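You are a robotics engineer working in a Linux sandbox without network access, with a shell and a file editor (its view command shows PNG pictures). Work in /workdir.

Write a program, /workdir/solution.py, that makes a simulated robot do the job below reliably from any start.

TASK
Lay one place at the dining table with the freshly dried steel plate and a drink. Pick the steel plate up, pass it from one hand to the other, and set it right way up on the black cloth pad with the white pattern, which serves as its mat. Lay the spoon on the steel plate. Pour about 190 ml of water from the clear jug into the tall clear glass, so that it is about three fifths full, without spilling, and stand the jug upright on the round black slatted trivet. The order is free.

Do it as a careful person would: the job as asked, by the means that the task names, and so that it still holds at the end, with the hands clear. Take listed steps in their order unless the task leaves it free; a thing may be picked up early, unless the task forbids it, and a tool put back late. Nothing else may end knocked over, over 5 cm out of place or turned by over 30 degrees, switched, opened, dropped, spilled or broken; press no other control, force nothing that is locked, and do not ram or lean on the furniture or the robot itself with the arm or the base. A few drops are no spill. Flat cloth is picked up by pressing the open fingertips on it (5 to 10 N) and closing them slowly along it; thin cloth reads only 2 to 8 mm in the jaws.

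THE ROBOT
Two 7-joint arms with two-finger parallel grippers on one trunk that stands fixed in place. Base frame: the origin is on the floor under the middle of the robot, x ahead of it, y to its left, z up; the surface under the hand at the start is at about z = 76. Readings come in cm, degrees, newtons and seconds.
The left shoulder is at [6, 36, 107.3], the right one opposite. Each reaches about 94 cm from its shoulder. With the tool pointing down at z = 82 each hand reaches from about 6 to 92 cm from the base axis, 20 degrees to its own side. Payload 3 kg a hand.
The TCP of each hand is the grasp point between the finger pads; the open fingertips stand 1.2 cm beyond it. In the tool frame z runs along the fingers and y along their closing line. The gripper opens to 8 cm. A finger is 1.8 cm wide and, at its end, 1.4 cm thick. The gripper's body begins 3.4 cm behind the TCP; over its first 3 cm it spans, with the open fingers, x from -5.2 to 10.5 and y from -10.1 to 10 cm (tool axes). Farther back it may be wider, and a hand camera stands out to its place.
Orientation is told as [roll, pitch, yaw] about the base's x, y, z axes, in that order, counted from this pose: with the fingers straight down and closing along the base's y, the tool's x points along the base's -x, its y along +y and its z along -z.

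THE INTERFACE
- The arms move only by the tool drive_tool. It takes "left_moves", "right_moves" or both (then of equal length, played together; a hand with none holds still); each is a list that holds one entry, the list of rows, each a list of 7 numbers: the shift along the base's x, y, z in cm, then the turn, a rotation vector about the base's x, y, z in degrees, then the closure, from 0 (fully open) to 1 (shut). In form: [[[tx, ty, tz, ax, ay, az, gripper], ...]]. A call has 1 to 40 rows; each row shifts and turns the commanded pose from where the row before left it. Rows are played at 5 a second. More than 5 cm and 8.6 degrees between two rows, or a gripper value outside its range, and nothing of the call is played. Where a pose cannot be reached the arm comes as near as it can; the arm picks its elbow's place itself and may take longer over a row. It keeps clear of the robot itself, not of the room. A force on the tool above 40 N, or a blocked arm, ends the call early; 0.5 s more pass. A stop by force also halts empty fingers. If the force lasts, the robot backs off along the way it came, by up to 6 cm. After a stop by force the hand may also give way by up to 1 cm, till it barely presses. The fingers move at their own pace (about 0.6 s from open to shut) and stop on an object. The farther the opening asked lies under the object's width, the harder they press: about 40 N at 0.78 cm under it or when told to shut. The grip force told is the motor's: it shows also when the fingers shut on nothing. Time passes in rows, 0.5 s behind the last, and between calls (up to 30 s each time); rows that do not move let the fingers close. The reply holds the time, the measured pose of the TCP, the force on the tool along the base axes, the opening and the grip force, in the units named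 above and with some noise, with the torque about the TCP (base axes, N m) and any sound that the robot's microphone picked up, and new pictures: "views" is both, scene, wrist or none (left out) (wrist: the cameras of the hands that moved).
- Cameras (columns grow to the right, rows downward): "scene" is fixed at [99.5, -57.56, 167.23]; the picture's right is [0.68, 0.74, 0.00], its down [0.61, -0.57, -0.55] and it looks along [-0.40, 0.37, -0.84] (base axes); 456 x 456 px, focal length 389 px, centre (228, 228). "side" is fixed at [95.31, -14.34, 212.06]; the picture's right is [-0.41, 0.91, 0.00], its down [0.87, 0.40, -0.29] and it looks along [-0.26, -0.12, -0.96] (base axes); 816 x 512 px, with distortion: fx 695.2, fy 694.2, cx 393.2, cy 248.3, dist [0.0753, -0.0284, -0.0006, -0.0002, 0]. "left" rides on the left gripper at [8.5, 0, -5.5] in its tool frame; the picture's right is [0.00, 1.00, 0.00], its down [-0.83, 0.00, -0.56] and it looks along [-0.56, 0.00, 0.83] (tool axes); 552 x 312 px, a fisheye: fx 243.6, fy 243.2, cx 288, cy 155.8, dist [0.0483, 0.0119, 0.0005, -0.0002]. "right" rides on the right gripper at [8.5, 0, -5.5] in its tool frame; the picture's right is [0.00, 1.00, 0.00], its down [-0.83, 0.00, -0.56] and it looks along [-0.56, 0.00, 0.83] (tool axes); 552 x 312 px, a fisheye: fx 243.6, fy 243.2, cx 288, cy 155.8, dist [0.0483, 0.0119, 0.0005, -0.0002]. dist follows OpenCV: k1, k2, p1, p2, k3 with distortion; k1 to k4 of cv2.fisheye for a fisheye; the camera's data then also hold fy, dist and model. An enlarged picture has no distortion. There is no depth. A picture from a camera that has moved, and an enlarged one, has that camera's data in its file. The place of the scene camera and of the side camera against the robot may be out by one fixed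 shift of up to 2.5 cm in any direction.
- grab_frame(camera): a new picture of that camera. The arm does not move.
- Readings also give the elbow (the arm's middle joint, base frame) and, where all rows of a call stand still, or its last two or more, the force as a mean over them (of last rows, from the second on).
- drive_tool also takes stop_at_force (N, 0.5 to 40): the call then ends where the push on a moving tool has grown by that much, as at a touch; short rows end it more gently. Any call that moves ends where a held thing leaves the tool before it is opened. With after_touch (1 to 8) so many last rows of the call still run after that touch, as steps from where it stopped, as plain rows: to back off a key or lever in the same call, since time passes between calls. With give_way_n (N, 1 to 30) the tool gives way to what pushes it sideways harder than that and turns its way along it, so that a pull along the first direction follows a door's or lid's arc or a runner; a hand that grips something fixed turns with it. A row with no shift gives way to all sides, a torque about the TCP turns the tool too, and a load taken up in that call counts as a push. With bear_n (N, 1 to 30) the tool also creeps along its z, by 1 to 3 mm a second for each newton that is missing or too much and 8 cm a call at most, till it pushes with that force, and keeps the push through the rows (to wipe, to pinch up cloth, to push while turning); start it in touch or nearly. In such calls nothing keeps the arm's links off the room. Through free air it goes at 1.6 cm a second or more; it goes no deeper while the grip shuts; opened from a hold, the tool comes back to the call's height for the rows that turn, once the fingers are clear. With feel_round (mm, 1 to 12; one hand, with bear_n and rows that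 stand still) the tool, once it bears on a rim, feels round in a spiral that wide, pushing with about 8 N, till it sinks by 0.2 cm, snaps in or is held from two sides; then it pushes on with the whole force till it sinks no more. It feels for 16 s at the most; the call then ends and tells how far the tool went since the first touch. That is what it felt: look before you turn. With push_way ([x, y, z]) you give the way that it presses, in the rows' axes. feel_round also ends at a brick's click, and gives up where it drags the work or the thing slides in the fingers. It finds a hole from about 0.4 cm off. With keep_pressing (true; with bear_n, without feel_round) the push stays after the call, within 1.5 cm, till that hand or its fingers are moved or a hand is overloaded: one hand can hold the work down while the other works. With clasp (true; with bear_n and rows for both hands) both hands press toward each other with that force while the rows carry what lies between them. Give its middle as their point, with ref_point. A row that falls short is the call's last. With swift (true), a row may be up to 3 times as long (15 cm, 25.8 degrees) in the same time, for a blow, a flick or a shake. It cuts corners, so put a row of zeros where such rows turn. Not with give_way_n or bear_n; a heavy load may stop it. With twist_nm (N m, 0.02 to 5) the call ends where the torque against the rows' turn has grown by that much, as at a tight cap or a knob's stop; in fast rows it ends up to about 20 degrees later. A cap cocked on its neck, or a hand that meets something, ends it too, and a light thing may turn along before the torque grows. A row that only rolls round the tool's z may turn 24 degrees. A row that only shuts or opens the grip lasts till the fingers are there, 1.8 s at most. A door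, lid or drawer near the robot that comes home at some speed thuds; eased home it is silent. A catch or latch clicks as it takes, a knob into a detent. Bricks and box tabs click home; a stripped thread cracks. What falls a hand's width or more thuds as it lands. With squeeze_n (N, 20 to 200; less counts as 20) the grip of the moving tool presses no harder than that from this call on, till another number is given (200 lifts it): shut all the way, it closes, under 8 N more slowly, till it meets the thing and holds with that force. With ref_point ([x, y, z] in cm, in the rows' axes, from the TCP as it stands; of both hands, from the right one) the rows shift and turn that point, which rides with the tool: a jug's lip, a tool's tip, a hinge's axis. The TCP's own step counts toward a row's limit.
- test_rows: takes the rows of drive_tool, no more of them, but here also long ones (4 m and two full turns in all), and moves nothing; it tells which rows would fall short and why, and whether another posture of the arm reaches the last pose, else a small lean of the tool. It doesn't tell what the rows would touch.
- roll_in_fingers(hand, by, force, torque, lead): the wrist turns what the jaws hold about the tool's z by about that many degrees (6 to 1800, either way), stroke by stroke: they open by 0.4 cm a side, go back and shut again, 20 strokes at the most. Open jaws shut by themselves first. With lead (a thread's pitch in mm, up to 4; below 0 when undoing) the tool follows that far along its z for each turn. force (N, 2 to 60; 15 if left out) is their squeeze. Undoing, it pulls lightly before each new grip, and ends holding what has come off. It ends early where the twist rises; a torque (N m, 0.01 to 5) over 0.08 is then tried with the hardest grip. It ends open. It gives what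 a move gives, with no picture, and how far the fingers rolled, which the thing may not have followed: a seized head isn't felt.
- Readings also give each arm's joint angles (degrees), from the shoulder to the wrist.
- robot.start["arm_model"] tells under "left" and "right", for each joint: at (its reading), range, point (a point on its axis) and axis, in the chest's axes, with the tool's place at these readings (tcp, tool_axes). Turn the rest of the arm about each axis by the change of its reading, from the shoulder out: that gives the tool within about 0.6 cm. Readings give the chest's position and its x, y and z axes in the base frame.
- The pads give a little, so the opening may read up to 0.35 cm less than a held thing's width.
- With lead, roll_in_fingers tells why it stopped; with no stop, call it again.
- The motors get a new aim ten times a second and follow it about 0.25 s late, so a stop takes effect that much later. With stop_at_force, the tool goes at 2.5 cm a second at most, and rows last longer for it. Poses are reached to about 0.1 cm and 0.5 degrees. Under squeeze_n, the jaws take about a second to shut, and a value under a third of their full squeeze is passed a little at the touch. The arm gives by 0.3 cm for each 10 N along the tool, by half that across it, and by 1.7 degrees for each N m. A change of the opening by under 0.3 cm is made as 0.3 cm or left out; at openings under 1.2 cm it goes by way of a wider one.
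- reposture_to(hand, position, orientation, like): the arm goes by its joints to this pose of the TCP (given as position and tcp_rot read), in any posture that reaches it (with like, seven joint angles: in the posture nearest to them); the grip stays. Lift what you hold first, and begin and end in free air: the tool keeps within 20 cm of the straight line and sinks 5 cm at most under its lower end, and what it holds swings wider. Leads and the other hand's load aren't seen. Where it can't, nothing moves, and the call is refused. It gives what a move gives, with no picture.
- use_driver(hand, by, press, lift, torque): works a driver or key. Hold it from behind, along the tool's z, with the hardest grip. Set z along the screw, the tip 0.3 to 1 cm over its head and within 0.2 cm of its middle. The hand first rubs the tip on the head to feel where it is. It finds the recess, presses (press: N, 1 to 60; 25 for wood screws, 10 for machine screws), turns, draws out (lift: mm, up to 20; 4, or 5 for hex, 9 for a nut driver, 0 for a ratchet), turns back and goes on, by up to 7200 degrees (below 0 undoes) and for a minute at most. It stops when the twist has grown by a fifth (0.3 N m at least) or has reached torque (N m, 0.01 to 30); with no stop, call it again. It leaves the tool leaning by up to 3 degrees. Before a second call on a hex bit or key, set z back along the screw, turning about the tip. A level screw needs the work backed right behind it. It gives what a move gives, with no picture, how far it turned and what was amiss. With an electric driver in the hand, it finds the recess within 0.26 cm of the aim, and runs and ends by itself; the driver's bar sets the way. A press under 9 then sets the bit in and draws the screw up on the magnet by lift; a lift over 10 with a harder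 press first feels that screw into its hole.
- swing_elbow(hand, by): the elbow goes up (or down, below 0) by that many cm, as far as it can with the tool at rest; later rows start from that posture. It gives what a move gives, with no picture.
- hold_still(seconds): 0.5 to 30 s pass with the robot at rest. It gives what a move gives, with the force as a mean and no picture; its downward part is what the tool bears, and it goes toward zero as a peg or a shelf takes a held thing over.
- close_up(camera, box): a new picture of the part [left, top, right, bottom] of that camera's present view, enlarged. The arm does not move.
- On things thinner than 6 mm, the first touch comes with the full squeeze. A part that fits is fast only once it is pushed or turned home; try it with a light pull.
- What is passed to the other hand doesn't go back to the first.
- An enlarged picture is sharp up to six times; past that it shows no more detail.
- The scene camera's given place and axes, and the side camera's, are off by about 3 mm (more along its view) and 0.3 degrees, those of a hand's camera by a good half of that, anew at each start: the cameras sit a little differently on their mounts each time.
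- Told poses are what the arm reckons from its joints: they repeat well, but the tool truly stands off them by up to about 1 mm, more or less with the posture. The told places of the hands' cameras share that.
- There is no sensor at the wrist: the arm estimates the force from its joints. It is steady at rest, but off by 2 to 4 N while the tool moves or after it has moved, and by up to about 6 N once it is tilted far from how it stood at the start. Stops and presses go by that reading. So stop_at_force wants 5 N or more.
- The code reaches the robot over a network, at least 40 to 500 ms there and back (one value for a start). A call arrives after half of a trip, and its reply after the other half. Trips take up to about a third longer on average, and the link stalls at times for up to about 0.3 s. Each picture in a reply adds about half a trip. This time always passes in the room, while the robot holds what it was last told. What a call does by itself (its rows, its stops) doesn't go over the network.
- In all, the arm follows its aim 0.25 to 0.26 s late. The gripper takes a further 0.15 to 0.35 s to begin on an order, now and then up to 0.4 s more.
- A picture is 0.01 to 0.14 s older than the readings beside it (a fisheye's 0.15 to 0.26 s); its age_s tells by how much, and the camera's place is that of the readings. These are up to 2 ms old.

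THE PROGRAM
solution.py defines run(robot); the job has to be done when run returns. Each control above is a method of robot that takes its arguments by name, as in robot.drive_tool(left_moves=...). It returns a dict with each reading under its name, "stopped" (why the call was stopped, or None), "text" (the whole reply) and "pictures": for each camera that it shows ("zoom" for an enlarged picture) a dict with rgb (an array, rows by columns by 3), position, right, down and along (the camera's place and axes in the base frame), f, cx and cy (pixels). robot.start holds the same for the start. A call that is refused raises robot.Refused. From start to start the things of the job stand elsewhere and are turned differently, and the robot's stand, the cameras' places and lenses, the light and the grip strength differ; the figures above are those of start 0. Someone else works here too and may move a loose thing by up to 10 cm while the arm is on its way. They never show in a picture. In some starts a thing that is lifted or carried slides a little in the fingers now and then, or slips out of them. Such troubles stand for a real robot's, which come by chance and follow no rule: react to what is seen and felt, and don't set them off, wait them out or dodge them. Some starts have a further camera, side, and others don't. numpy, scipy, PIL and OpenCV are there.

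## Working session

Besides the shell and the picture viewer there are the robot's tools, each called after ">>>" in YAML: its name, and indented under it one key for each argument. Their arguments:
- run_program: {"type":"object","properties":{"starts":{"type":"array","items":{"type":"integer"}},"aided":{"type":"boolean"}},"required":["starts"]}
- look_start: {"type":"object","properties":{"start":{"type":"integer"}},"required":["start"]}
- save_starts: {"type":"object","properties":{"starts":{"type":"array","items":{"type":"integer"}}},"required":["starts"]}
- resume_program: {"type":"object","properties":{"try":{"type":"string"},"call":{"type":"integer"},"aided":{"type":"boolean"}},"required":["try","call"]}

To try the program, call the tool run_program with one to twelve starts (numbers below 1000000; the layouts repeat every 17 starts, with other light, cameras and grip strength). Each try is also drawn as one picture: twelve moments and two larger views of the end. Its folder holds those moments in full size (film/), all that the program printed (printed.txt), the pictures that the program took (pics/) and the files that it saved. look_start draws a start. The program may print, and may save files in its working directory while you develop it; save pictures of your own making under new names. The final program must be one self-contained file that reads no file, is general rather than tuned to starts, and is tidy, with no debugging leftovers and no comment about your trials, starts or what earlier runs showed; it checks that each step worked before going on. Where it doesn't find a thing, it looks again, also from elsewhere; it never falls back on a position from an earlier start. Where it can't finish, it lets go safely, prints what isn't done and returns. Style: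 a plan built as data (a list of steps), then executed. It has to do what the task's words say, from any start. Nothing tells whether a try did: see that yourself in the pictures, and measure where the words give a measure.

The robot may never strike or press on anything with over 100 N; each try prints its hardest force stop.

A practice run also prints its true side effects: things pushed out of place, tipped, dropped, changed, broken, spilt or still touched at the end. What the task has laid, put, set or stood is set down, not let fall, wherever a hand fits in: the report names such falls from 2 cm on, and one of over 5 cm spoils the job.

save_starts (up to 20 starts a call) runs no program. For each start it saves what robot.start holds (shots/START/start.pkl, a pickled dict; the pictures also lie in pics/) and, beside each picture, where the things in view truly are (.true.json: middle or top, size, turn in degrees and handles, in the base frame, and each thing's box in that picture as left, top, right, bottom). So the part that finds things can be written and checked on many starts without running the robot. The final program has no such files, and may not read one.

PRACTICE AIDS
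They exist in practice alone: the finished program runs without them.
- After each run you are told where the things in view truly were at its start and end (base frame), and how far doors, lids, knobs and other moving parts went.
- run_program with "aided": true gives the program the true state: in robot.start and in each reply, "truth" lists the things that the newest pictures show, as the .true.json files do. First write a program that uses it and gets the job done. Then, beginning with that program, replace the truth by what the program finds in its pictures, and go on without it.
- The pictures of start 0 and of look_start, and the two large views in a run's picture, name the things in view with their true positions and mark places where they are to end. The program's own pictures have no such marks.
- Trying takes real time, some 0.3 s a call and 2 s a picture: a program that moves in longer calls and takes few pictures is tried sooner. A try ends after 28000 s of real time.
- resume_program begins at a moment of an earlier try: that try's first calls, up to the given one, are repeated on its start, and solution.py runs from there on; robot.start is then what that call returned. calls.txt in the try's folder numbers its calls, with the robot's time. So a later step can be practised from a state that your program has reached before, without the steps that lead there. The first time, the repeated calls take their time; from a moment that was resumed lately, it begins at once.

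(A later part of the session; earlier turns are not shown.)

```bash
cd /workdir; cat > /tmp/summ.py <<'E'
import pickle,json,numpy as np,glob
from PIL import Image
for i in range(20):
    s=pickle.load(open(f'shots/{i}/start.pkl','rb'))
    th={}
    for c in s['pictures']:
        for t in json.load(open(f'shots/{i}/pics/000_{c}.true.json'))['things']: th.setdefault(t['name'],t)
    print(i,'L',s['left_position'],'R',s['right_position'],'chest',s['chest position'],'sh',s['arm_model']['left']['point'][0], {c:p['rgb'].shape[:2] for c,p in s['pictures'].items()})
    print('   scene',s['pictures']['scene']['position'],s['pictures']['scene']['f'], s['pictures'].get('side',{}).get('position'))
    for n,t in th.items(): print('     ',{k:v for k,v in t.items() if k!='box'})
E
python3 /tmp/summ.py
```

```text
0 L [48.43, 2.85, 120.02] R [48.91, -39.87, 119.68] chest [-0.01, -0.0, 107.3] sh [6.0, 36.0, 0.0] {'scene': (456, 456), 'right': (312, 552), 'left': (312, 552), 'side': (512, 816)}
   scene [ 99.5  -57.56 167.23] 388.8 [ 95.31 -14.34 212.06]
      {'name': 'steel plate', 'centre': [53.5, -45.0, 77.4], 'size': [23.0, 23.0, 2.7], 'yaw': -175.0, 'tilt': 0, 'foot_top_z': [76.0, 78.7]}
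      {'name': 'pot holder', 'centre': [48.5, -17.9, 76.9], 'corners': [[57.0, -20.0, 76.3], [55.5, -12.9, 76.6], [41.6, -13.7, 76.5], [41.7, -25.0, 76.5]], 'top_z': 77.9}
      {'name': 'spoon', 'centre': [70.0, -2.0, 76.8], 'size': [17.7, 4.0, 1.7], 'yaw': -90.0, 'tilt': 0, 'foot_top_z': [75.9, 77.7]}
      {'name': 'water jug', 'centre': [78.0, -52.4, 86.5], 'size': [17.5, 11.9, 21.0], 'yaw': -90.0, 'tilt': 0, 'foot_top_z': [76.0, 97.0], 'handles': [[78.0, -60.5, 89.4]]}
      {'name': 'tall glass', 'centre': [80.4, -32.2, 82.3], 'size': [6.8, 6.6, 12.5], 'yaw': -107.0, 'tilt': 0, 'foot_top_z': [76.0, 88.5]}
      {'name': 'trivet', 'centre': [88.6, -17.2, 76.9], 'size': [18.0, 18.0, 1.8], 'yaw': -178.0, 'tilt': 0, 'foot_top_z': [76.0, 77.8]}
1 L [57.59, 4.79, 122.58] R [54.43, -36.44, 114.37] chest [-0.0, -0.01, 107.3] sh [6.0, 36.0, 0.0] {'scene': (456, 456), 'right': (312, 552), 'left': (312, 552), 'side': (512, 816)}
   scene [113.    43.4  141.32] 455.8 [ 92.53 -29.58 182.25]
      {'name': 'steel plate', 'centre': [51.0, -33.0, 77.4], 'size': [23.0, 23.0, 2.7], 'yaw': -90.0, 'tilt': 0, 'foot_top_z': [76.0, 78.7]}
      {'name': 'pot holder', 'centre': [48.5, -7.9, 76.9], 'corners': [[57.0, -10.0, 76.3], [55.5, -2.9, 76.6], [41.6, -3.7, 76.5], [41.7, -15.0, 76.5]], 'top_z': 77.9}
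      {'name': 'spoon', 'centre': [70.0, 8.0, 76.8], 'size': [17.7, 4.0, 1.7], 'yaw': -90.0, 'tilt': 0, 'foot_top_z': [75.9, 77.7]}
      {'name': 'water jug', 'centre': [78.0, -42.4, 86.5], 'size': [17.5, 11.9, 21.0], 'yaw': -90.0, 'tilt': 0, 'foot_top_z': [76.0, 97.0], 'handles': [[78.0, -50.5, 89.4]]}
      {'name': 'tall glass', 'centre': [67.9, -23.4, 82.3], 'size': [6.8, 6.6, 12.5], 'yaw': 15.0, 'tilt': 0, 'foot_top_z': [76.0, 88.5]}
      {'name': 'trivet', 'centre': [92.0, -8.2, 76.9], 'size': [18.0, 18.0, 1.8], 'yaw': 151.0, 'tilt': 0, 'foot_top_z': [76.0, 77.8]}
2 L [63.97, 14.89, 121.94] R [50.39, -39.94, 120.06] chest [-0.01, 0.01, 107.31] sh [6.0, 36.0, 0.0] {'scene': (456, 456), 'right': (312, 552), 'left': (312, 552), 'side': (512, 816)}
   scene [ 65.3  -76.23 156.14] 408.8 [ 57.96 -10.65 180.93]
      {'name': 'steel plate', 'centre': [51.0, -38.0, 77.4], 'size': [23.0, 23.0, 2.7], 'yaw': -90.0, 'tilt': 0, 'foot_top_z': [76.0, 78.7]}
      {'name': 'pot holder', 'centre': [48.5, -12.9, 76.9], 'corners': [[57.0, -15.0, 76.3], [55.5, -7.9, 76.6], [41.6, -8.7, 76.5], [41.7, -20.0, 76.5]], 'top_z': 77.9}
      {'name': 'spoon', 'centre': [70.0, 3.0, 76.8], 'size': [17.7, 4.0, 1.7], 'yaw': -90.0, 'tilt': 0, 'foot_top_z': [75.9, 77.7]}
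      {'name': 'water jug', 'centre': [74.8, -34.4, 86.5], 'size': [17.5, 11.9, 21.0], 'yaw': 55.0, 'tilt': 0, 'foot_top_z': [76.0, 97.0], 'handles': [[79.3, -27.8, 89.4]]}
      {'name': 'tall glass', 'centre': [94.3, -14.4, 82.3], 'size': [6.8, 6.6, 12.5], 'yaw': 74.0, 'tilt': 0, 'foot_top_z': [76.0, 88.5]}
      {'name': 'trivet', 'centre': [79.0, -11.0, 76.9], 'size': [18.0, 18.0, 1.8], 'yaw': -90.0, 'tilt': 0, 'foot_top_z': [76.0, 77.8]}
3 L [33.3, 4.15, 115.42] R [42.38, -40.93, 113.84] chest [-0.0, -0.01, 107.29] sh [6.0, 36.0, 0.0] {'scene': (456, 456), 'right': (312, 552), 'left': (312, 552), 'side': (512, 816)}
   scene [ 78.8  -62.19 165.27] 388.4 [ 49.35 -10.5  181.41]
      {'name': 'steel plate', 'centre': [44.3, -41.0, 77.4], 'size': [23.0, 23.0, 2.7], 'yaw': 176.0, 'tilt': 0, 'foot_top_z': [76.0, 78.7]}
      {'name': 'pot holder', 'centre': [38.5, -12.9, 76.9], 'corners': [[47.0, -15.1, 76.3], [45.5, -7.9, 76.6], [31.6, -8.7, 76.5], [31.7, -20.0, 76.5]], 'top_z': 77.9}
      {'name': 'spoon', 'centre': [60.0, 3.0, 76.8], 'size': [17.7, 4.0, 1.7], 'yaw': -90.0, 'tilt': 0, 'foot_top_z': [75.9, 77.7]}
      {'name': 'water jug', 'centre': [68.0, -47.4, 86.5], 'size': [17.5, 11.9, 21.0], 'yaw': -90.0, 'tilt': 0, 'foot_top_z': [76.0, 97.0], 'handles': [[68.0, -55.5, 89.4]]}
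      {'name': 'tall glass', 'centre': [53.4, -16.8, 82.3], 'size': [6.8, 6.6, 12.5], 'yaw': -66.0, 'tilt': 0, 'foot_top_z': [76.0, 88.5]}
      {'name': 'trivet', 'centre': [69.0, -11.0, 76.9], 'size': [18.0, 18.0, 1.8], 'yaw': -90.0, 'tilt': 0, 'foot_top_z': [76.0, 77.8]}
4 L [48.41, 3.28, 121.52] R [43.68, -29.09, 115.21] chest [-0.01, -0.0, 107.31] sh [6.0, 36.0, 0.0] {'scene': (456, 456), 'right': (312, 552), 'left': (312, 552), 'side': (512, 816)}
   scene [101.79 -18.67 165.6 ] 479.6 [ 66.36 -34.82 215.53]
      {'name': 'steel plate', 'centre': [41.0, -33.0, 77.4], 'size': [23.0, 23.0, 2.7], 'yaw': -90.0, 'tilt': 0, 'foot_top_z': [76.0, 78.7]}
      {'name': 'pot holder', 'centre': [38.5, -7.9, 76.9], 'corners': [[47.0, -10.1, 76.3], [45.5, -2.9, 76.6], [31.6, -3.7, 76.5], [31.7, -15.0, 76.5]], 'top_z': 77.9}
      {'name': 'spoon', 'centre': [60.0, 8.0, 76.8], 'size': [17.7, 4.0, 1.7], 'yaw': -90.0, 'tilt': 0, 'foot_top_z': [75.9, 77.7]}
      {'name': 'water jug', 'centre': [67.9, -31.3, 86.5], 'size': [17.5, 11.9, 21.0], 'yaw': 127.0, 'tilt': 0, 'foot_top_z': [76.0, 97.0], 'handles': [[63.1, -24.9, 89.4]]}
      {'name': 'tall glass', 'centre': [52.4, -9.3, 82.3], 'size': [6.8, 6.6, 12.5], 'yaw': -95.0, 'tilt': 0, 'foot_top_z': [76.0, 88.5]}
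      {'name': 'trivet', 'centre': [75.2, -8.4, 76.9], 'size': [18.0, 18.0, 1.8], 'yaw': -170.0, 'tilt': 0, 'foot_top_z': [76.0, 77.8]}
5 L [62.4, 3.85, 111.77] R [46.63, -40.19, 120.52] chest [0.0, 0.01, 107.29] sh [6.0, 36.0, 0.0] {'scene': (456, 456), 'right': (312, 552), 'left': (312, 552), 'side': (512, 816)}
   scene [112.64 -45.06 169.17] 439.5 [ 78.5  -32.94 221.24]
      {'name': 'steel plate', 'centre': [50.1, -45.4, 77.4], 'size': [23.0, 23.0, 2.7], 'yaw': -172.0, 'tilt': 0, 'foot_top_z': [76.0, 78.7]}
      {'name': 'pot holder', 'centre': [43.5, -17.9, 76.9], 'corners': [[52.0, -20.0, 76.3], [50.5, -12.9, 76.6], [36.6, -13.7, 76.5], [36.7, -25.0, 76.5]], 'top_z': 77.9}
      {'name': 'spoon', 'centre': [65.0, -2.0, 76.8], 'size': [17.7, 4.0, 1.7], 'yaw': -90.0, 'tilt': 0, 'foot_top_z': [75.9, 77.7]}
      {'name': 'water jug', 'centre': [73.0, -52.4, 86.5], 'size': [17.5, 11.9, 21.0], 'yaw': -90.0, 'tilt': 0, 'foot_top_z': [76.0, 97.0], 'handles': [[73.0, -60.5, 89.4]]}
      {'name': 'tall glass', 'centre': [72.4, -19.8, 82.3], 'size': [6.8, 6.6, 12.5], 'yaw': 105.0, 'tilt': 0, 'foot_top_z': [76.0, 88.5]}
      {'name': 'trivet', 'centre': [91.0, -19.3, 76.9], 'size': [18.0, 18.0, 1.8], 'yaw': 67.0, 'tilt': 0, 'foot_top_z': [76.0, 77.8]}
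      {'name': 'lid', 'centre': [79.9, -2.6, 77.1], 'size': [2.2, 2.2, 1.8], 'yaw': -44.0, 'tilt': 89, 'foot_top_z': [75.5, 78.7]}
      {'name': 'toothpick tube', 'centre': [81.3, -1.1, 77.1], 'size': [2.1, 2.1, 5.0], 'yaw': -44.0, 'tilt': 89, 'foot_top_z': [75.6, 78.6]}
      {'name': 'bag of snacks', 'centre': [84.6, 10.4, 79.2], 'corners': [[99.5, 5.2, 78.1], [98.3, 18.0, 79.1], [62.5, 13.4, 77.2], [64.7, 7.8, 77.0]], 'top_z': 84.2}
      {'name': 'bag of rolls', 'centre': [80.3, 28.0, 79.0], 'corners': [[93.6, 21.3, 79.1], [93.5, 37.1, 79.3], [67.1, 35.9, 78.5], [67.1, 17.9, 78.6]], 'top_z': 83.0}
6 L [33.47, -3.14, 115.01] R [46.85, -47.28, 114.52] chest [-0.01, 0.0, 107.29] sh [6.0, 36.0, 0.0] {'scene': (456, 456), 'right': (312, 552), 'left': (312, 552), 'side': (512, 816)}
   scene [111.17 -31.39 167.69] 403.5 [ 55.43 -14.31 183.78]
      {'name': 'steel plate', 'centre': [41.0, -48.0, 77.4], 'size': [23.0, 23.0, 2.7], 'yaw': -90.0, 'tilt': 0, 'foot_top_z': [76.0, 78.7]}
      {'name': 'pot holder', 'centre': [38.5, -22.9, 76.9], 'corners': [[47.0, -25.0, 76.3], [45.5, -17.9, 76.6], [31.6, -18.7, 76.5], [31.7, -30.0, 76.5]], 'top_z': 77.9}
      {'name': 'spoon', 'centre': [60.0, -7.0, 76.8], 'size': [17.7, 4.0, 1.7], 'yaw': -90.0, 'tilt': 0, 'foot_top_z': [75.9, 77.7]}
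      {'name': 'water jug', 'centre': [66.6, -42.9, 86.5], 'size': [17.5, 11.9, 21.0], 'yaw': -170.0, 'tilt': 0, 'foot_top_z': [76.0, 97.0], 'handles': [[58.7, -44.3, 89.4]]}
      {'name': 'tall glass', 'centre': [66.6, -29.4, 82.3], 'size': [6.8, 6.6, 12.5], 'yaw': 137.0, 'tilt': 0, 'foot_top_z': [76.0, 88.5]}
      {'name': 'trivet', 'centre': [89.7, -25.5, 76.9], 'size': [18.0, 18.0, 1.8], 'yaw': 165.0, 'tilt': 0, 'foot_top_z': [76.0, 77.8]}
7 L [48.54, 1.01, 114.22] R [34.86, -41.21, 111.76] chest [-0.01, 0.01, 107.31] sh [6.0, 36.0, 0.0] {'scene': (456, 456), 'right': (312, 552), 'left': (312, 552), 'side': (512, 816)}
   scene [ 78.86  26.2  156.72] 451.5 [ 46.53 -53.49 174.53]
      {'name': 'steel plate', 'centre': [48.2, -43.8, 77.4], 'size': [23.0, 23.0, 2.7], 'yaw': 87.0, 'tilt': 0, 'foot_top_z': [76.0, 78.7]}
      {'name': 'pot holder', 'centre': [43.5, -17.9, 76.9], 'corners': [[52.0, -20.0, 76.3], [50.5, -12.9, 76.6], [36.6, -13.7, 76.5], [36.7, -25.0, 76.5]], 'top_z': 77.9}
      {'name': 'spoon', 'centre': [65.0, -2.0, 76.8], 'size': [17.7, 4.0, 1.7], 'yaw': -90.0, 'tilt': 0, 'foot_top_z': [75.9, 77.7]}
      {'name': 'water jug', 'centre': [73.0, -52.4, 86.5], 'size': [17.5, 11.9, 21.0], 'yaw': -90.0, 'tilt': 0, 'foot_top_z': [76.0, 97.0], 'handles': [[73.0, -60.5, 89.4]]}
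      {'name': 'tall glass', 'centre': [89.6, -24.5, 82.3], 'size': [6.8, 6.6, 12.5], 'yaw': 56.0, 'tilt': 0, 'foot_top_z': [76.0, 88.5]}
      {'name': 'trivet', 'centre': [74.0, -16.0, 76.9], 'size': [18.0, 18.0, 1.8], 'yaw': -90.0, 'tilt': 0, 'foot_top_z': [76.0, 77.8]}
8 L [52.78, 3.27, 115.5] R [44.43, -42.15, 122.29] chest [0.0, -0.01, 107.32] sh [6.0, 36.0, 0.0] {'scene': (456, 456), 'right': (312, 552), 'left': (312, 552), 'side': (512, 816)}
   scene [ 84.79 -87.34 152.99] 481.3 [ 88.02 -27.02 181.79]
      {'name': 'steel plate', 'centre': [42.0, -39.4, 77.4], 'size': [23.0, 23.0, 2.7], 'yaw': 102.0, 'tilt': 0, 'foot_top_z': [76.0, 78.7]}
      {'name': 'pot holder', 'centre': [38.5, -17.9, 76.9], 'corners': [[47.0, -20.0, 76.3], [45.5, -12.9, 76.6], [31.6, -13.7, 76.5], [31.7, -25.0, 76.5]], 'top_z': 77.9}
      {'name': 'spoon', 'centre': [60.0, -2.0, 76.8], 'size': [17.7, 4.0, 1.7], 'yaw': -90.0, 'tilt': 0, 'foot_top_z': [75.9, 77.7]}
      {'name': 'water jug', 'centre': [68.3, -42.1, 86.5], 'size': [17.5, 11.9, 21.0], 'yaw': -91.0, 'tilt': 0, 'foot_top_z': [76.0, 97.0], 'handles': [[68.1, -50.1, 89.4]]}
      {'name': 'tall glass', 'centre': [64.5, -26.0, 82.3], 'size': [6.8, 6.6, 12.5], 'yaw': -26.0, 'tilt': 0, 'foot_top_z': [76.0, 88.5]}
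      {'name': 'trivet', 'centre': [82.9, -18.4, 76.9], 'size': [18.0, 18.0, 1.8], 'yaw': 32.0, 'tilt': 0, 'foot_top_z': [76.0, 77.8]}
      {'name': 'lid', 'centre': [74.9, -2.6, 77.1], 'size': [2.2, 2.2, 1.8], 'yaw': -44.0, 'tilt': 89, 'foot_top_z': [75.5, 78.7]}
9 L [52.18, 0.82, 117.21] R [42.81, -36.94, 112.34] chest [0.0, 0.0, 107.32] sh [6.0, 36.0, 0.0] {'scene': (456, 456), 'right': (312, 552), 'left': (312, 552), 'side': (512, 816)}
   scene [110.85 -28.09 163.95] 420.9 [ 57.56  -8.08 180.05]
      {'name': 'steel plate', 'centre': [53.7, -43.5, 77.4], 'size': [23.0, 23.0, 2.7], 'yaw': -167.0, 'tilt': 0, 'foot_top_z': [76.0, 78.7]}
      {'name': 'pot holder', 'centre': [48.5, -17.9, 76.9], 'corners': [[57.0, -20.1, 76.3], [55.5, -12.9, 76.6], [41.6, -13.7, 76.5], [41.7, -25.0, 76.5]], 'top_z': 77.9}
      {'name': 'spoon', 'centre': [70.0, -2.0, 76.8], 'size': [17.7, 4.0, 1.7], 'yaw': -90.0, 'tilt': 0, 'foot_top_z': [75.9, 77.7]}
      {'name': 'water jug', 'centre': [78.0, -52.4, 86.5], 'size': [17.5, 11.9, 21.0], 'yaw': -90.0, 'tilt': 0, 'foot_top_z': [76.0, 97.0], 'handles': [[78.0, -60.5, 89.4]]}
      {'name': 'tall glass', 'centre': [86.4, -31.1, 82.3], 'size': [6.8, 6.6, 12.5], 'yaw': -60.0, 'tilt': 0, 'foot_top_z': [76.0, 88.5]}
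      {'name': 'trivet', 'centre': [79.0, -16.0, 76.9], 'size': [18.0, 18.0, 1.8], 'yaw': -90.0, 'tilt': 0, 'foot_top_z': [76.0, 77.8]}
10 L [53.04, 5.55, 121.88] R [40.86, -45.77, 117.86] chest [0.02, 0.01, 107.29] sh [6.0, 36.0, 0.0] {'scene': (456, 456), 'right': (312, 552), 'left': (312, 552), 'side': (512, 816)}
   scene [116.52 -13.52 167.88] 426.9 [ 60.72   5.74 217.66]
      {'name': 'steel plate', 'centre': [53.1, -42.1, 77.4], 'size': [23.0, 23.0, 2.7], 'yaw': 104.0, 'tilt': 0, 'foot_top_z': [76.0, 78.7]}
      {'name': 'pot holder', 'centre': [48.5, -17.9, 76.9], 'corners': [[57.0, -20.1, 76.3], [55.5, -12.9, 76.6], [41.6, -13.7, 76.5], [41.7, -25.0, 76.5]], 'top_z': 77.9}
      {'name': 'spoon', 'centre': [70.0, -2.0, 76.8], 'size': [17.7, 4.0, 1.7], 'yaw': -90.0, 'tilt': 0, 'foot_top_z': [75.9, 77.7]}
      {'name': 'water jug', 'centre': [79.1, -44.2, 86.5], 'size': [17.5, 11.9, 21.0], 'yaw': 180.0, 'tilt': 0, 'foot_top_z': [76.0, 97.0], 'handles': [[71.0, -44.2, 89.4]]}
      {'name': 'tall glass', 'centre': [63.7, -21.9, 82.3], 'size': [6.8, 6.6, 12.5], 'yaw': -97.0, 'tilt': 0, 'foot_top_z': [76.0, 88.5]}
      {'name': 'trivet', 'centre': [91.0, -19.2, 76.9], 'size': [18.0, 18.0, 1.8], 'yaw': 161.0, 'tilt': 0, 'foot_top_z': [76.0, 77.8]}
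11 L [55.71, 2.87, 115.71] R [49.38, -44.6, 118.26] chest [0.01, 0.0, 107.29] sh [6.0, 36.0, 0.0] {'scene': (456, 456), 'right': (312, 552), 'left': (312, 552), 'side': (512, 816)}
   scene [ 93.49 -60.11 162.61] 465.3 [ 65.49  -8.98 182.51]
      {'name': 'steel plate', 'centre': [46.4, -30.4, 77.4], 'size': [23.0, 23.0, 2.7], 'yaw': -6.0, 'tilt': 0, 'foot_top_z': [76.0, 78.7]}
      {'name': 'pot holder', 'centre': [43.5, -7.9, 76.9], 'corners': [[52.0, -10.0, 76.3], [50.5, -2.9, 76.6], [36.6, -3.7, 76.5], [36.7, -15.0, 76.5]], 'top_z': 77.9}
      {'name': 'spoon', 'centre': [65.0, 8.0, 76.8], 'size': [17.7, 4.0, 1.7], 'yaw': -90.0, 'tilt': 0, 'foot_top_z': [75.9, 77.7]}
      {'name': 'water jug', 'centre': [73.0, -42.4, 86.5], 'size': [17.5, 11.9, 21.0], 'yaw': -90.0, 'tilt': 0, 'foot_top_z': [76.0, 97.0], 'handles': [[73.0, -50.5, 89.4]]}
      {'name': 'tall glass', 'centre': [65.2, -20.9, 82.3], 'size': [6.8, 6.6, 12.5], 'yaw': 50.0, 'tilt': 0, 'foot_top_z': [76.0, 88.5]}
      {'name': 'trivet', 'centre': [85.6, -8.0, 76.9], 'size': [18.0, 18.0, 1.8], 'yaw': 12.0, 'tilt': 0, 'foot_top_z': [76.0, 77.8]}
12 L [56.33, 6.25, 121.58] R [48.81, -40.49, 122.35] chest [0.01, 0.0, 107.31] sh [6.0, 36.0, 0.0] {'scene': (456, 456), 'right': (312, 552), 'left': (312, 552), 'side': (512, 816)}
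   scene [103.44 -41.13 165.83] 507.0 [ 52.47  -8.81 184.79]
      {'name': 'steel plate', 'centre': [46.0, -38.0, 77.4], 'size': [23.0, 23.0, 2.7], 'yaw': -90.0, 'tilt': 0, 'foot_top_z': [76.0, 78.7]}
      {'name': 'pot holder', 'centre': [43.5, -12.9, 76.9], 'corners': [[52.0, -15.1, 76.3], [50.5, -7.9, 76.6], [36.6, -8.7, 76.5], [36.7, -20.0, 76.5]], 'top_z': 77.9}
      {'name': 'spoon', 'centre': [65.0, 3.0, 76.8], 'size': [17.7, 4.0, 1.7], 'yaw': -90.0, 'tilt': 0, 'foot_top_z': [75.9, 77.7]}
      {'name': 'water jug', 'centre': [73.0, -47.4, 86.5], 'size': [17.5, 11.9, 21.0], 'yaw': -90.0, 'tilt': 0, 'foot_top_z': [76.0, 97.0], 'handles': [[73.0, -55.5, 89.4]]}
      {'name': 'tall glass', 'centre': [66.5, -29.3, 82.3], 'size': [6.8, 6.6, 12.5], 'yaw': -108.0, 'tilt': 0, 'foot_top_z': [76.0, 88.5]}
      {'name': 'trivet', 'centre': [74.0, -11.0, 76.9], 'size': [18.0, 18.0, 1.8], 'yaw': -90.0, 'tilt': 0, 'foot_top_z': [76.0, 77.8]}
13 L [33.33, 4.0, 114.8] R [47.47, -39.2, 117.29] chest [0.01, 0.02, 107.3] sh [6.0, 36.0, 0.0] {'scene': (456, 456), 'right': (312, 552), 'left': (312, 552), 'side': (512, 816)}
   scene [113.27 -45.59 163.5 ] 398.7 [ 58.24 -16.2  182.9 ]
      {'name': 'steel plate', 'centre': [51.0, -38.0, 77.4], 'size': [23.0, 23.0, 2.7], 'yaw': -90.0, 'tilt': 0, 'foot_top_z': [76.0, 78.7]}
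      {'name': 'pot holder', 'centre': [48.5, -12.9, 76.9], 'corners': [[57.0, -15.1, 76.3], [55.5, -7.9, 76.6], [41.6, -8.7, 76.5], [41.7, -20.0, 76.5]], 'top_z': 77.9}
      {'name': 'spoon', 'centre': [70.0, 3.0, 76.8], 'size': [17.7, 4.0, 1.7], 'yaw': -90.0, 'tilt': 0, 'foot_top_z': [75.9, 77.7]}
      {'name': 'water jug', 'centre': [78.0, -47.4, 86.5], 'size': [17.5, 11.9, 21.0], 'yaw': -90.0, 'tilt': 0, 'foot_top_z': [76.0, 97.0], 'handles': [[78.0, -55.5, 89.4]]}
      {'name': 'tall glass', 'centre': [67.7, -32.4, 82.3], 'size': [6.8, 6.6, 12.5], 'yaw': 93.0, 'tilt': 0, 'foot_top_z': [76.0, 88.5]}
      {'name': 'trivet', 'centre': [90.8, -14.3, 76.9], 'size': [18.0, 18.0, 1.8], 'yaw': -18.0, 'tilt': 0, 'foot_top_z': [76.0, 77.8]}
14 L [33.54, -2.89, 117.04] R [36.53, -38.16, 121.76] chest [-0.01, 0.0, 107.3] sh [6.0, 36.0, 0.0] {'scene': (456, 456), 'right': (312, 552), 'left': (312, 552), 'side': (512, 816)}
   scene [ 99.67 -68.41 167.01] 437.0 [ 54.85 -31.23 187.24]
      {'name': 'steel plate', 'centre': [46.0, -43.0, 77.4], 'size': [23.0, 23.0, 2.7], 'yaw': -90.0, 'tilt': 0, 'foot_top_z': [76.0, 78.7]}
      {'name': 'pot holder', 'centre': [43.5, -17.9, 76.9], 'corners': [[52.0, -20.0, 76.3], [50.5, -12.9, 76.6], [36.6, -13.7, 76.5], [36.7, -25.0, 76.5]], 'top_z': 77.9}
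      {'name': 'spoon', 'centre': [65.0, -2.0, 76.8], 'size': [17.7, 4.0, 1.7], 'yaw': -90.0, 'tilt': 0, 'foot_top_z': [75.9, 77.7]}
      {'name': 'water jug', 'centre': [73.0, -52.4, 86.5], 'size': [17.5, 11.9, 21.0], 'yaw': -90.0, 'tilt': 0, 'foot_top_z': [76.0, 97.0], 'handles': [[73.0, -60.5, 89.4]]}
      {'name': 'tall glass', 'centre': [79.1, -35.7, 82.3], 'size': [6.8, 6.6, 12.5], 'yaw': -74.0, 'tilt': 0, 'foot_top_z': [76.0, 88.5]}
      {'name': 'trivet', 'centre': [90.1, -17.1, 76.9], 'size': [18.0, 18.0, 1.8], 'yaw': -107.0, 'tilt': 0, 'foot_top_z': [76.0, 77.8]}
15 L [33.19, -5.04, 111.92] R [43.87, -46.6, 119.64] chest [-0.01, -0.01, 107.3] sh [6.0, 36.0, 0.0] {'scene': (456, 456), 'right': (312, 552), 'left': (312, 552), 'side': (512, 816)}
   scene [100.66 -67.59 159.51] 435.7 [ 63.74 -14.14 181.32]
      {'name': 'steel plate', 'centre': [46.0, -48.0, 77.4], 'size': [23.0, 23.0, 2.7], 'yaw': -90.0, 'tilt': 0, 'foot_top_z': [76.0, 78.7]}
      {'name': 'pot holder', 'centre': [43.5, -22.9, 76.9], 'corners': [[52.0, -25.1, 76.3], [50.5, -17.9, 76.6], [36.6, -18.7, 76.5], [36.7, -30.0, 76.5]], 'top_z': 77.9}
      {'name': 'spoon', 'centre': [65.0, -7.0, 76.8], 'size': [17.7, 4.0, 1.7], 'yaw': -90.0, 'tilt': 0, 'foot_top_z': [75.9, 77.7]}
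      {'name': 'water jug', 'centre': [73.0, -57.4, 86.5], 'size': [17.5, 11.9, 21.0], 'yaw': -90.0, 'tilt': 0, 'foot_top_z': [76.0, 97.0], 'handles': [[73.0, -65.5, 89.4]]}
      {'name': 'tall glass', 'centre': [58.3, -29.0, 82.3], 'size': [6.8, 6.6, 12.5], 'yaw': 153.0, 'tilt': 0, 'foot_top_z': [76.0, 88.5]}
      {'name': 'trivet', 'centre': [74.0, -21.0, 76.9], 'size': [18.0, 18.0, 1.8], 'yaw': -90.0, 'tilt': 0, 'foot_top_z': [76.0, 77.8]}
16 L [66.85, 9.36, 116.11] R [42.0, -41.9, 121.04] chest [0.02, -0.01, 107.3] sh [6.0, 36.0, 0.0] {'scene': (456, 456), 'right': (312, 552), 'left': (312, 552), 'side': (512, 816)}
   scene [103.82 -58.6  160.73] 481.4 [ 65.59 -15.53 181.88]
      {'name': 'steel plate', 'centre': [54.4, -41.0, 77.4], 'size': [23.0, 23.0, 2.7], 'yaw': 8.0, 'tilt': 0, 'foot_top_z': [76.0, 78.7]}
      {'name': 'pot holder', 'centre': [48.5, -12.9, 76.9], 'corners': [[57.0, -15.1, 76.3], [55.5, -7.9, 76.6], [41.6, -8.7, 76.5], [41.7, -20.0, 76.5]], 'top_z': 77.9}
      {'name': 'spoon', 'centre': [70.0, 3.0, 76.8], 'size': [17.7, 4.0, 1.7], 'yaw': -90.0, 'tilt': 0, 'foot_top_z': [75.9, 77.7]}
      {'name': 'water jug', 'centre': [78.0, -47.4, 86.5], 'size': [17.5, 11.9, 21.0], 'yaw': -90.0, 'tilt': 0, 'foot_top_z': [76.0, 97.0], 'handles': [[78.0, -55.5, 89.4]]}
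      {'name': 'tall glass', 'centre': [93.8, -20.7, 82.3], 'size': [6.8, 6.6, 12.5], 'yaw': -113.0, 'tilt': 0, 'foot_top_z': [76.0, 88.5]}
      {'name': 'trivet', 'centre': [79.0, -11.0, 76.9], 'size': [18.0, 18.0, 1.8], 'yaw': -90.0, 'tilt': 0, 'foot_top_z': [76.0, 77.8]}
      {'name': 'lid', 'centre': [84.9, 2.4, 77.1], 'size': [2.2, 2.2, 1.8], 'yaw': -44.0, 'tilt': 89, 'foot_top_z': [75.5, 78.7]}
      {'name': 'toothpick tube', 'centre': [86.3, 3.9, 77.1], 'size': [2.1, 2.1, 5.0], 'yaw': -44.0, 'tilt': 89, 'foot_top_z': [75.6, 78.6]}
      {'name': 'bag of snacks', 'centre': [89.6, 15.4, 79.2], 'corners': [[104.6, 10.2, 78.1], [103.3, 23.0, 79.1], [67.5, 18.4, 77.2], [69.7, 12.8, 77.0]], 'top_z': 84.2}
17 L [52.06, -1.79, 120.99] R [37.84, -37.59, 118.67] chest [0.01, -0.0, 107.31] sh [6.0, 36.0, 0.0] {'scene': (456, 456), 'right': (312, 552), 'left': (312, 552), 'side': (512, 816)}
   scene [ 93.31 -72.28 162.88] 400.4 [ 50.1  -29.89 182.51]
      {'name': 'steel plate', 'centre': [53.5, -45.0, 77.4], 'size': [23.0, 23.0, 2.7], 'yaw': -175.0, 'tilt': 0, 'foot_top_z': [76.0, 78.7]}
      {'name': 'pot holder', 'centre': [48.5, -17.9, 76.9], 'corners': [[57.0, -20.0, 76.3], [55.5, -12.9, 76.6], [41.6, -13.7, 76.5], [41.7, -25.0, 76.5]], 'top_z': 77.9}
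      {'name': 'spoon', 'centre': [70.0, -2.0, 76.8], 'size': [17.7, 4.0, 1.7], 'yaw': -90.0, 'tilt': 0, 'foot_top_z': [75.9, 77.7]}
      {'name': 'water jug', 'centre': [78.0, -52.4, 86.5], 'size': [17.5, 11.9, 21.0], 'yaw': -90.0, 'tilt': 0, 'foot_top_z': [76.0, 97.0], 'handles': [[78.0, -60.5, 89.4]]}
      {'name': 'tall glass', 'centre': [80.4, -32.2, 82.3], 'size': [6.8, 6.6, 12.5], 'yaw': -107.0, 'tilt': 0, 'foot_top_z': [76.0, 88.5]}
      {'name': 'trivet', 'centre': [88.6, -17.2, 76.9], 'size': [18.0, 18.0, 1.8], 'yaw': -178.0, 'tilt': 0, 'foot_top_z': [76.0, 77.8]}
18 L [33.4, 3.55, 118.09] R [55.29, -36.75, 118.09] chest [0.0, 0.0, 107.29] sh [6.0, 36.0, 0.0] {'scene': (456, 456), 'right': (312, 552), 'left': (312, 552), 'side': (512, 816)}
   scene [125.36  44.23 183.57] 604.0 [ 86.59 -40.76 178.28]
      {'name': 'steel plate', 'centre': [51.0, -33.0, 77.4], 'size': [23.0, 23.0, 2.7], 'yaw': -90.0, 'tilt': 0, 'foot_top_z': [76.0, 78.7]}
      {'name': 'pot holder', 'centre': [48.5, -7.9, 76.9], 'corners': [[57.0, -10.0, 76.3], [55.5, -2.9, 76.6], [41.6, -3.7, 76.5], [41.7, -15.0, 76.5]], 'top_z': 77.9}
      {'name': 'spoon', 'centre': [70.0, 8.0, 76.8], 'size': [17.7, 4.0, 1.7], 'yaw': -90.0, 'tilt': 0, 'foot_top_z': [75.9, 77.7]}
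      {'name': 'water jug', 'centre': [78.0, -42.4, 86.5], 'size': [17.5, 11.9, 21.0], 'yaw': -90.0, 'tilt': 0, 'foot_top_z': [76.0, 97.0], 'handles': [[78.0, -50.5, 89.4]]}
      {'name': 'tall glass', 'centre': [67.9, -23.4, 82.3], 'size': [6.8, 6.6, 12.5], 'yaw': 15.0, 'tilt': 0, 'foot_top_z': [76.0, 88.5]}
      {'name': 'trivet', 'centre': [92.0, -8.2, 76.9], 'size': [18.0, 18.0, 1.8], 'yaw': 151.0, 'tilt': 0, 'foot_top_z': [76.0, 77.8]}
19 L [64.55, 4.08, 112.98] R [51.34, -45.63, 111.93] chest [-0.01, 0.01, 107.29] sh [6.0, 36.0, 0.0] {'scene': (456, 456), 'right': (312, 552), 'left': (312, 552), 'side': (512, 816)}
   scene [ 88.65 -67.06 155.17] 459.7 [ 85.18  -8.06 172.54]
      {'name': 'steel plate', 'centre': [51.0, -38.0, 77.4], 'size': [23.0, 23.0, 2.7], 'yaw': -90.0, 'tilt': 0, 'foot_top_z': [76.0, 78.7]}
      {'name': 'pot holder', 'centre': [48.5, -12.9, 76.9], 'corners': [[57.0, -15.0, 76.3], [55.5, -7.9, 76.6], [41.6, -8.7, 76.5], [41.7, -20.0, 76.5]], 'top_z': 77.9}
      {'name': 'spoon', 'centre': [70.0, 3.0, 76.8], 'size': [17.7, 4.0, 1.7], 'yaw': -90.0, 'tilt': 0, 'foot_top_z': [75.9, 77.7]}
      {'name': 'water jug', 'centre': [74.8, -34.4, 86.5], 'size': [17.5, 11.9, 21.0], 'yaw': 55.0, 'tilt': 0, 'foot_top_z': [76.0, 97.0], 'handles': [[79.3, -27.8, 89.4]]}
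      {'name': 'tall glass', 'centre': [94.3, -14.4, 82.3], 'size': [6.8, 6.6, 12.5], 'yaw': 74.0, 'tilt': 0, 'foot_top_z': [76.0, 88.5]}
      {'name': 'trivet', 'centre': [79.0, -11.0, 76.9], 'size': [18.0, 18.0, 1.8], 'yaw': -90.0, 'tilt': 0, 'foot_top_z': [76.0, 77.8]}
      {'name': 'lid', 'centre': [84.9, 2.4, 77.1], 'size': [2.2, 2.2, 1.8], 'yaw': -44.0, 'tilt': 89, 'foot_top_z': [75.5, 78.7]}
      {'name': 'toothpick tube', 'centre': [86.3, 3.9, 77.1], 'size': [2.1, 2.1, 5.0], 'yaw': -44.0, 'tilt': 89, 'foot_top_z': [75.6, 78.6]}
      {'name': 'bag of snacks', 'centre': [89.6, 15.4, 79.2], 'corners': [[104.5, 10.2, 78.1], [103.3, 23.0, 79.1], [67.5, 18.4, 77.2], [69.7, 12.8, 77.0]], 'top_z': 84.2}
```

```bash
cd /workdir; mkdir -p /tmp/v; python3 -c "
from PIL import Image
for k in range(2):
    W=Image.new('RGB',(456*4,456*3))
    for j in range(10):
        i=k*10+j
        im=Image.open(f'shots/{i}/pics/000_scene.png'); W.paste(im,((j%4)*456,(j//4)*456))
    W.save(f'/tmp/v/sc{k}.png')
"
```

```text
(no output)
```

View /tmp/v/sc0.png

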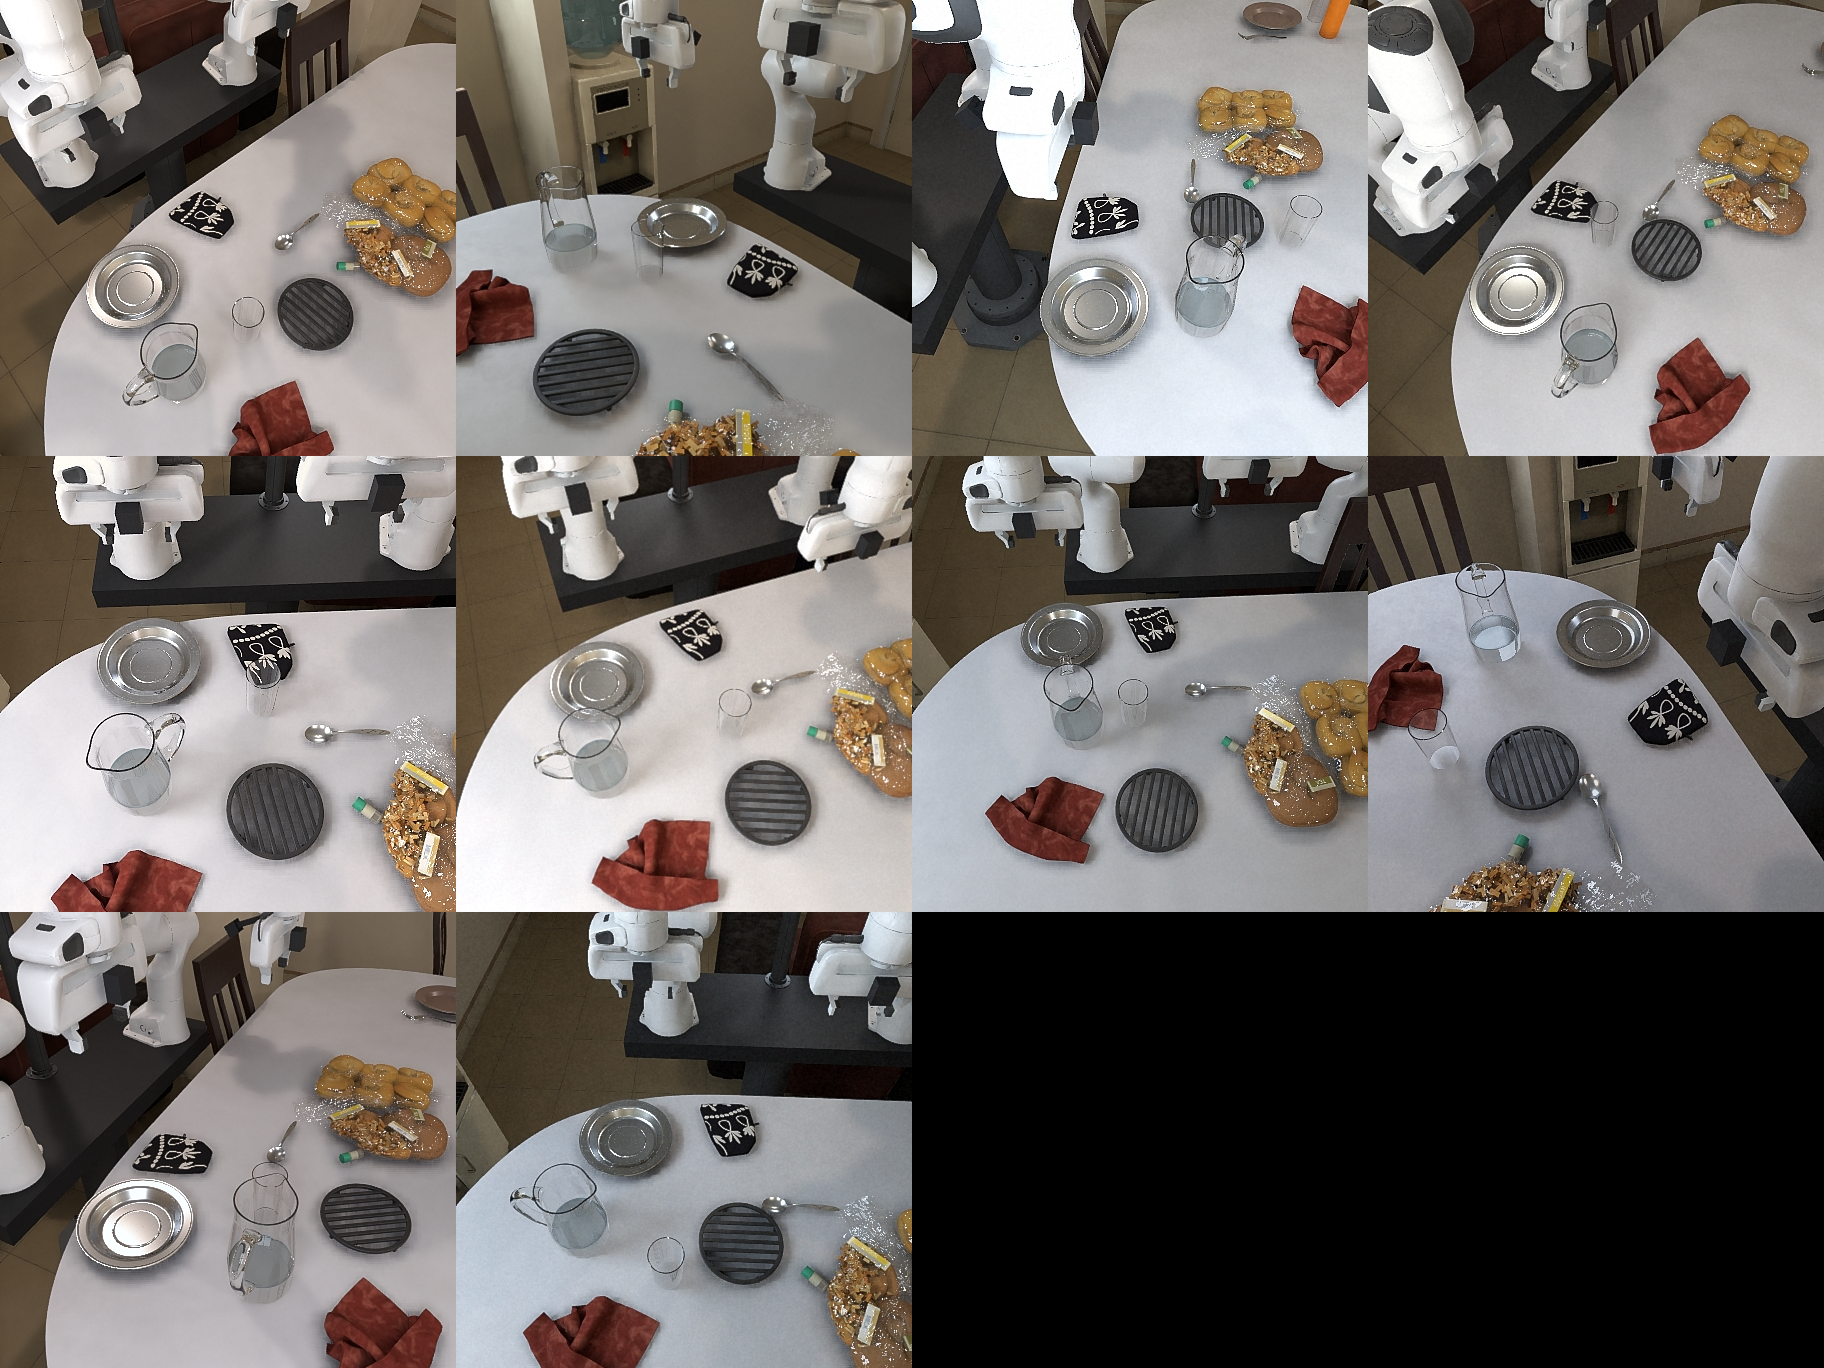

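View /tmp/v/sc1.png

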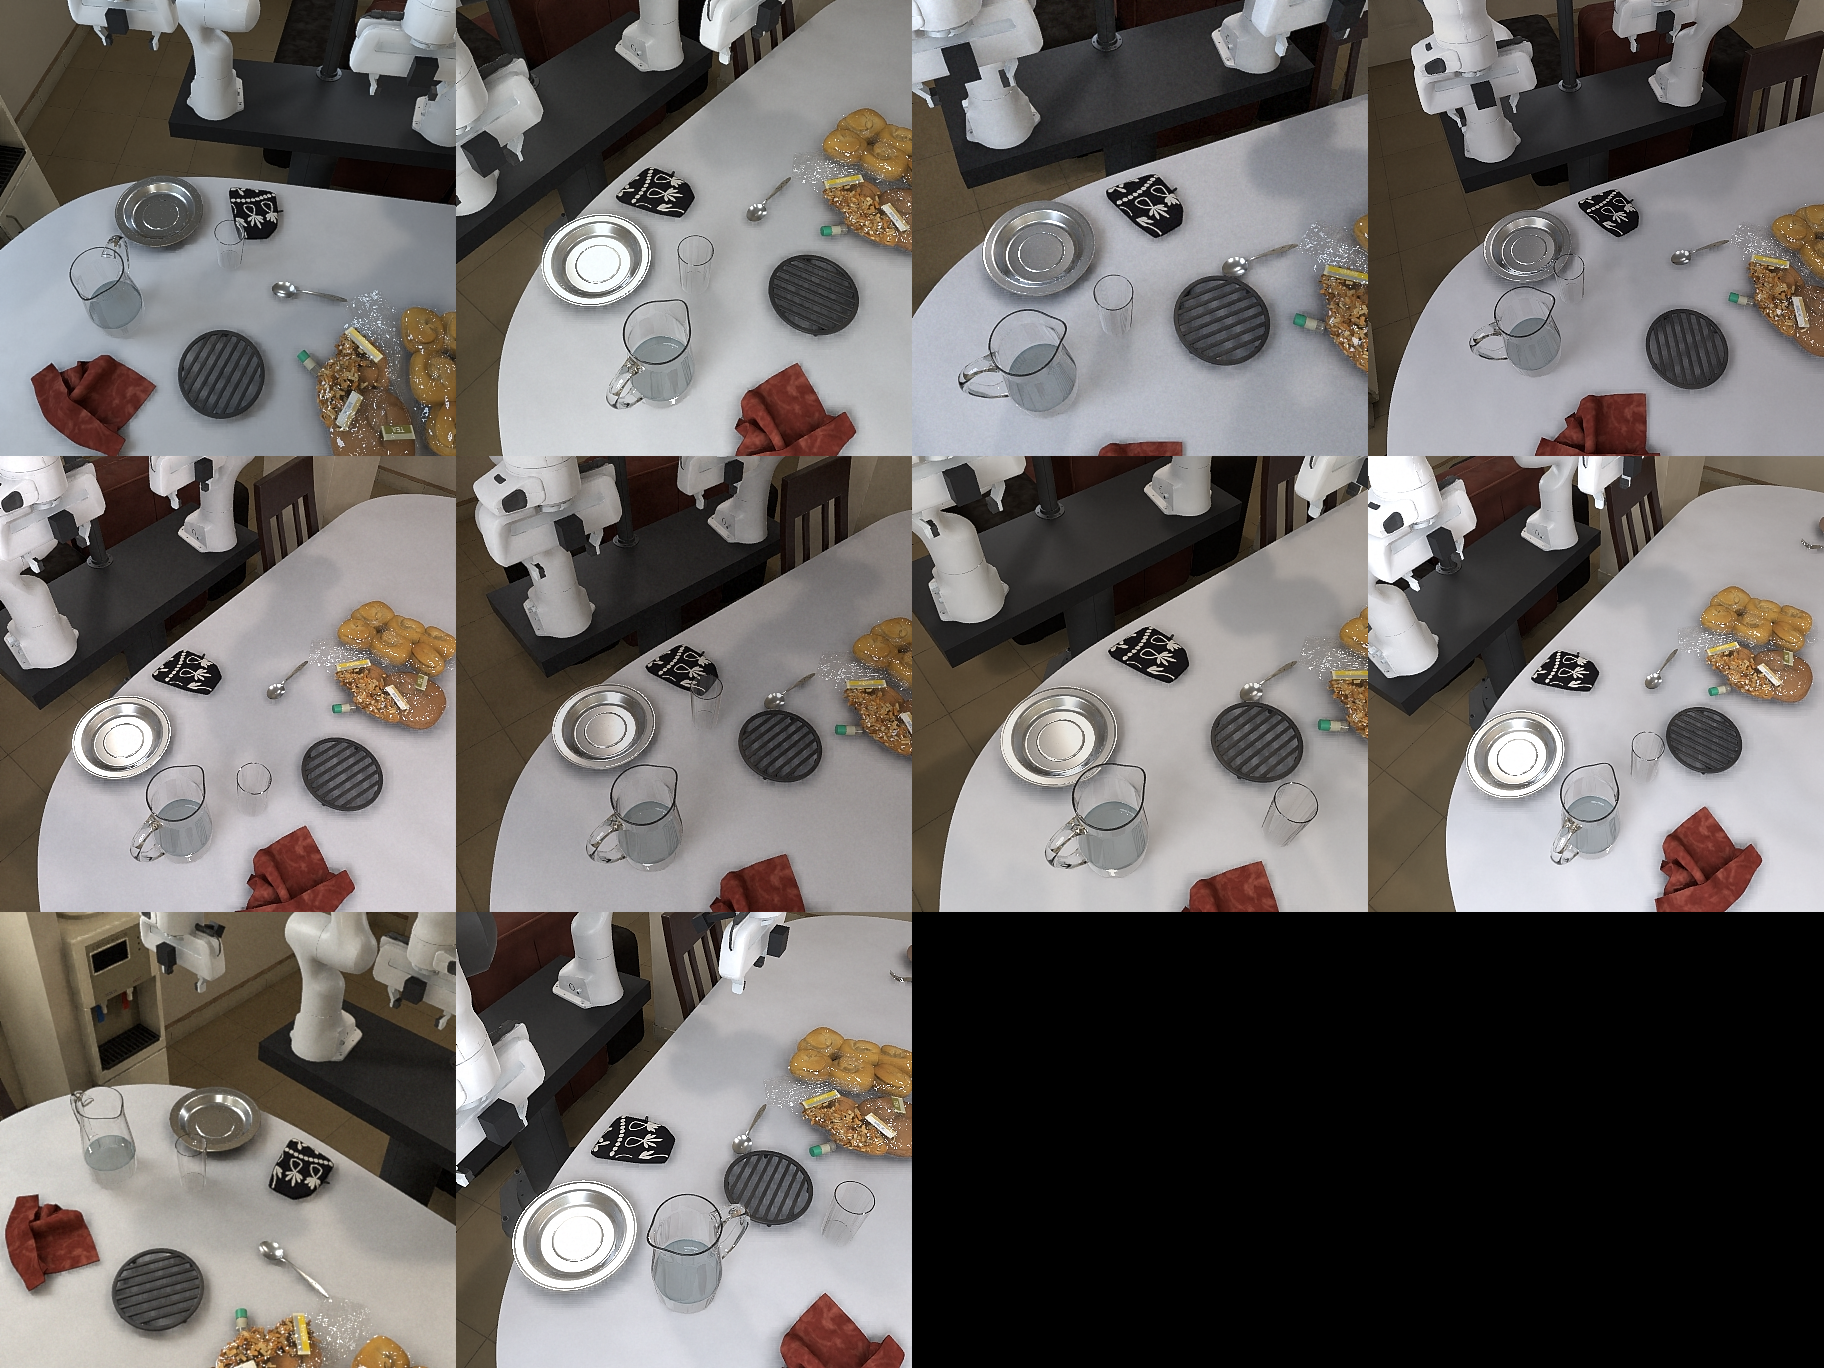

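```bash
cd /workdir; cat > solution.py <<'E'
import numpy as np, os, time, sys
def run(robot):
    print(os.getcwd(), os.listdir('.'), sys.version)
    print(robot.start['truth'])
    print([a for a in dir(robot) if not a.startswith('_')])
    for cam,box in [('scene',[115,315,215,415]),('scene',[80,235,190,345]),('scene',[215,280,285,350]),('scene',[260,195,330,265]),('side',[180,220,300,340]),('right',[175,140,295,260])]:
        r=robot.close_up(camera=cam,box=box)
        p=r['pictures']['zoom']
        print(cam,box,r['text'],{k:(v.shape if k=='rgb' else v) for k,v in p.items()})
    r=robot.drive_tool(right_moves=[[[0,0,1,0,0,0,0]]*3],views='wrist')
    print(r['text']); print(r.keys())
    r=robot.test_rows(right_moves=[[[10,0,0,0,-90,0,0]]])
    print(r)
    r=robot.test_rows(right_moves=[[[70,0,0,0,-90,0,0]]])
    print(r)
    r=robot.hold_still(seconds=1)
    print(r['text'])
    r=robot.drive_tool(right_moves=[[[0,0,0,0,0,0,1]]*5])
    print(r['text'])
    r=robot.drive_tool(right_moves=[[[0,0,0,0,0,0,0]]*5])
    print(r['text'])
    r=robot.drive_tool(right_moves=[[[0,0,0,0,0,0,1]]*8],squeeze_n=200)
    print(r['text'])
E
```

```text
(no output)
```

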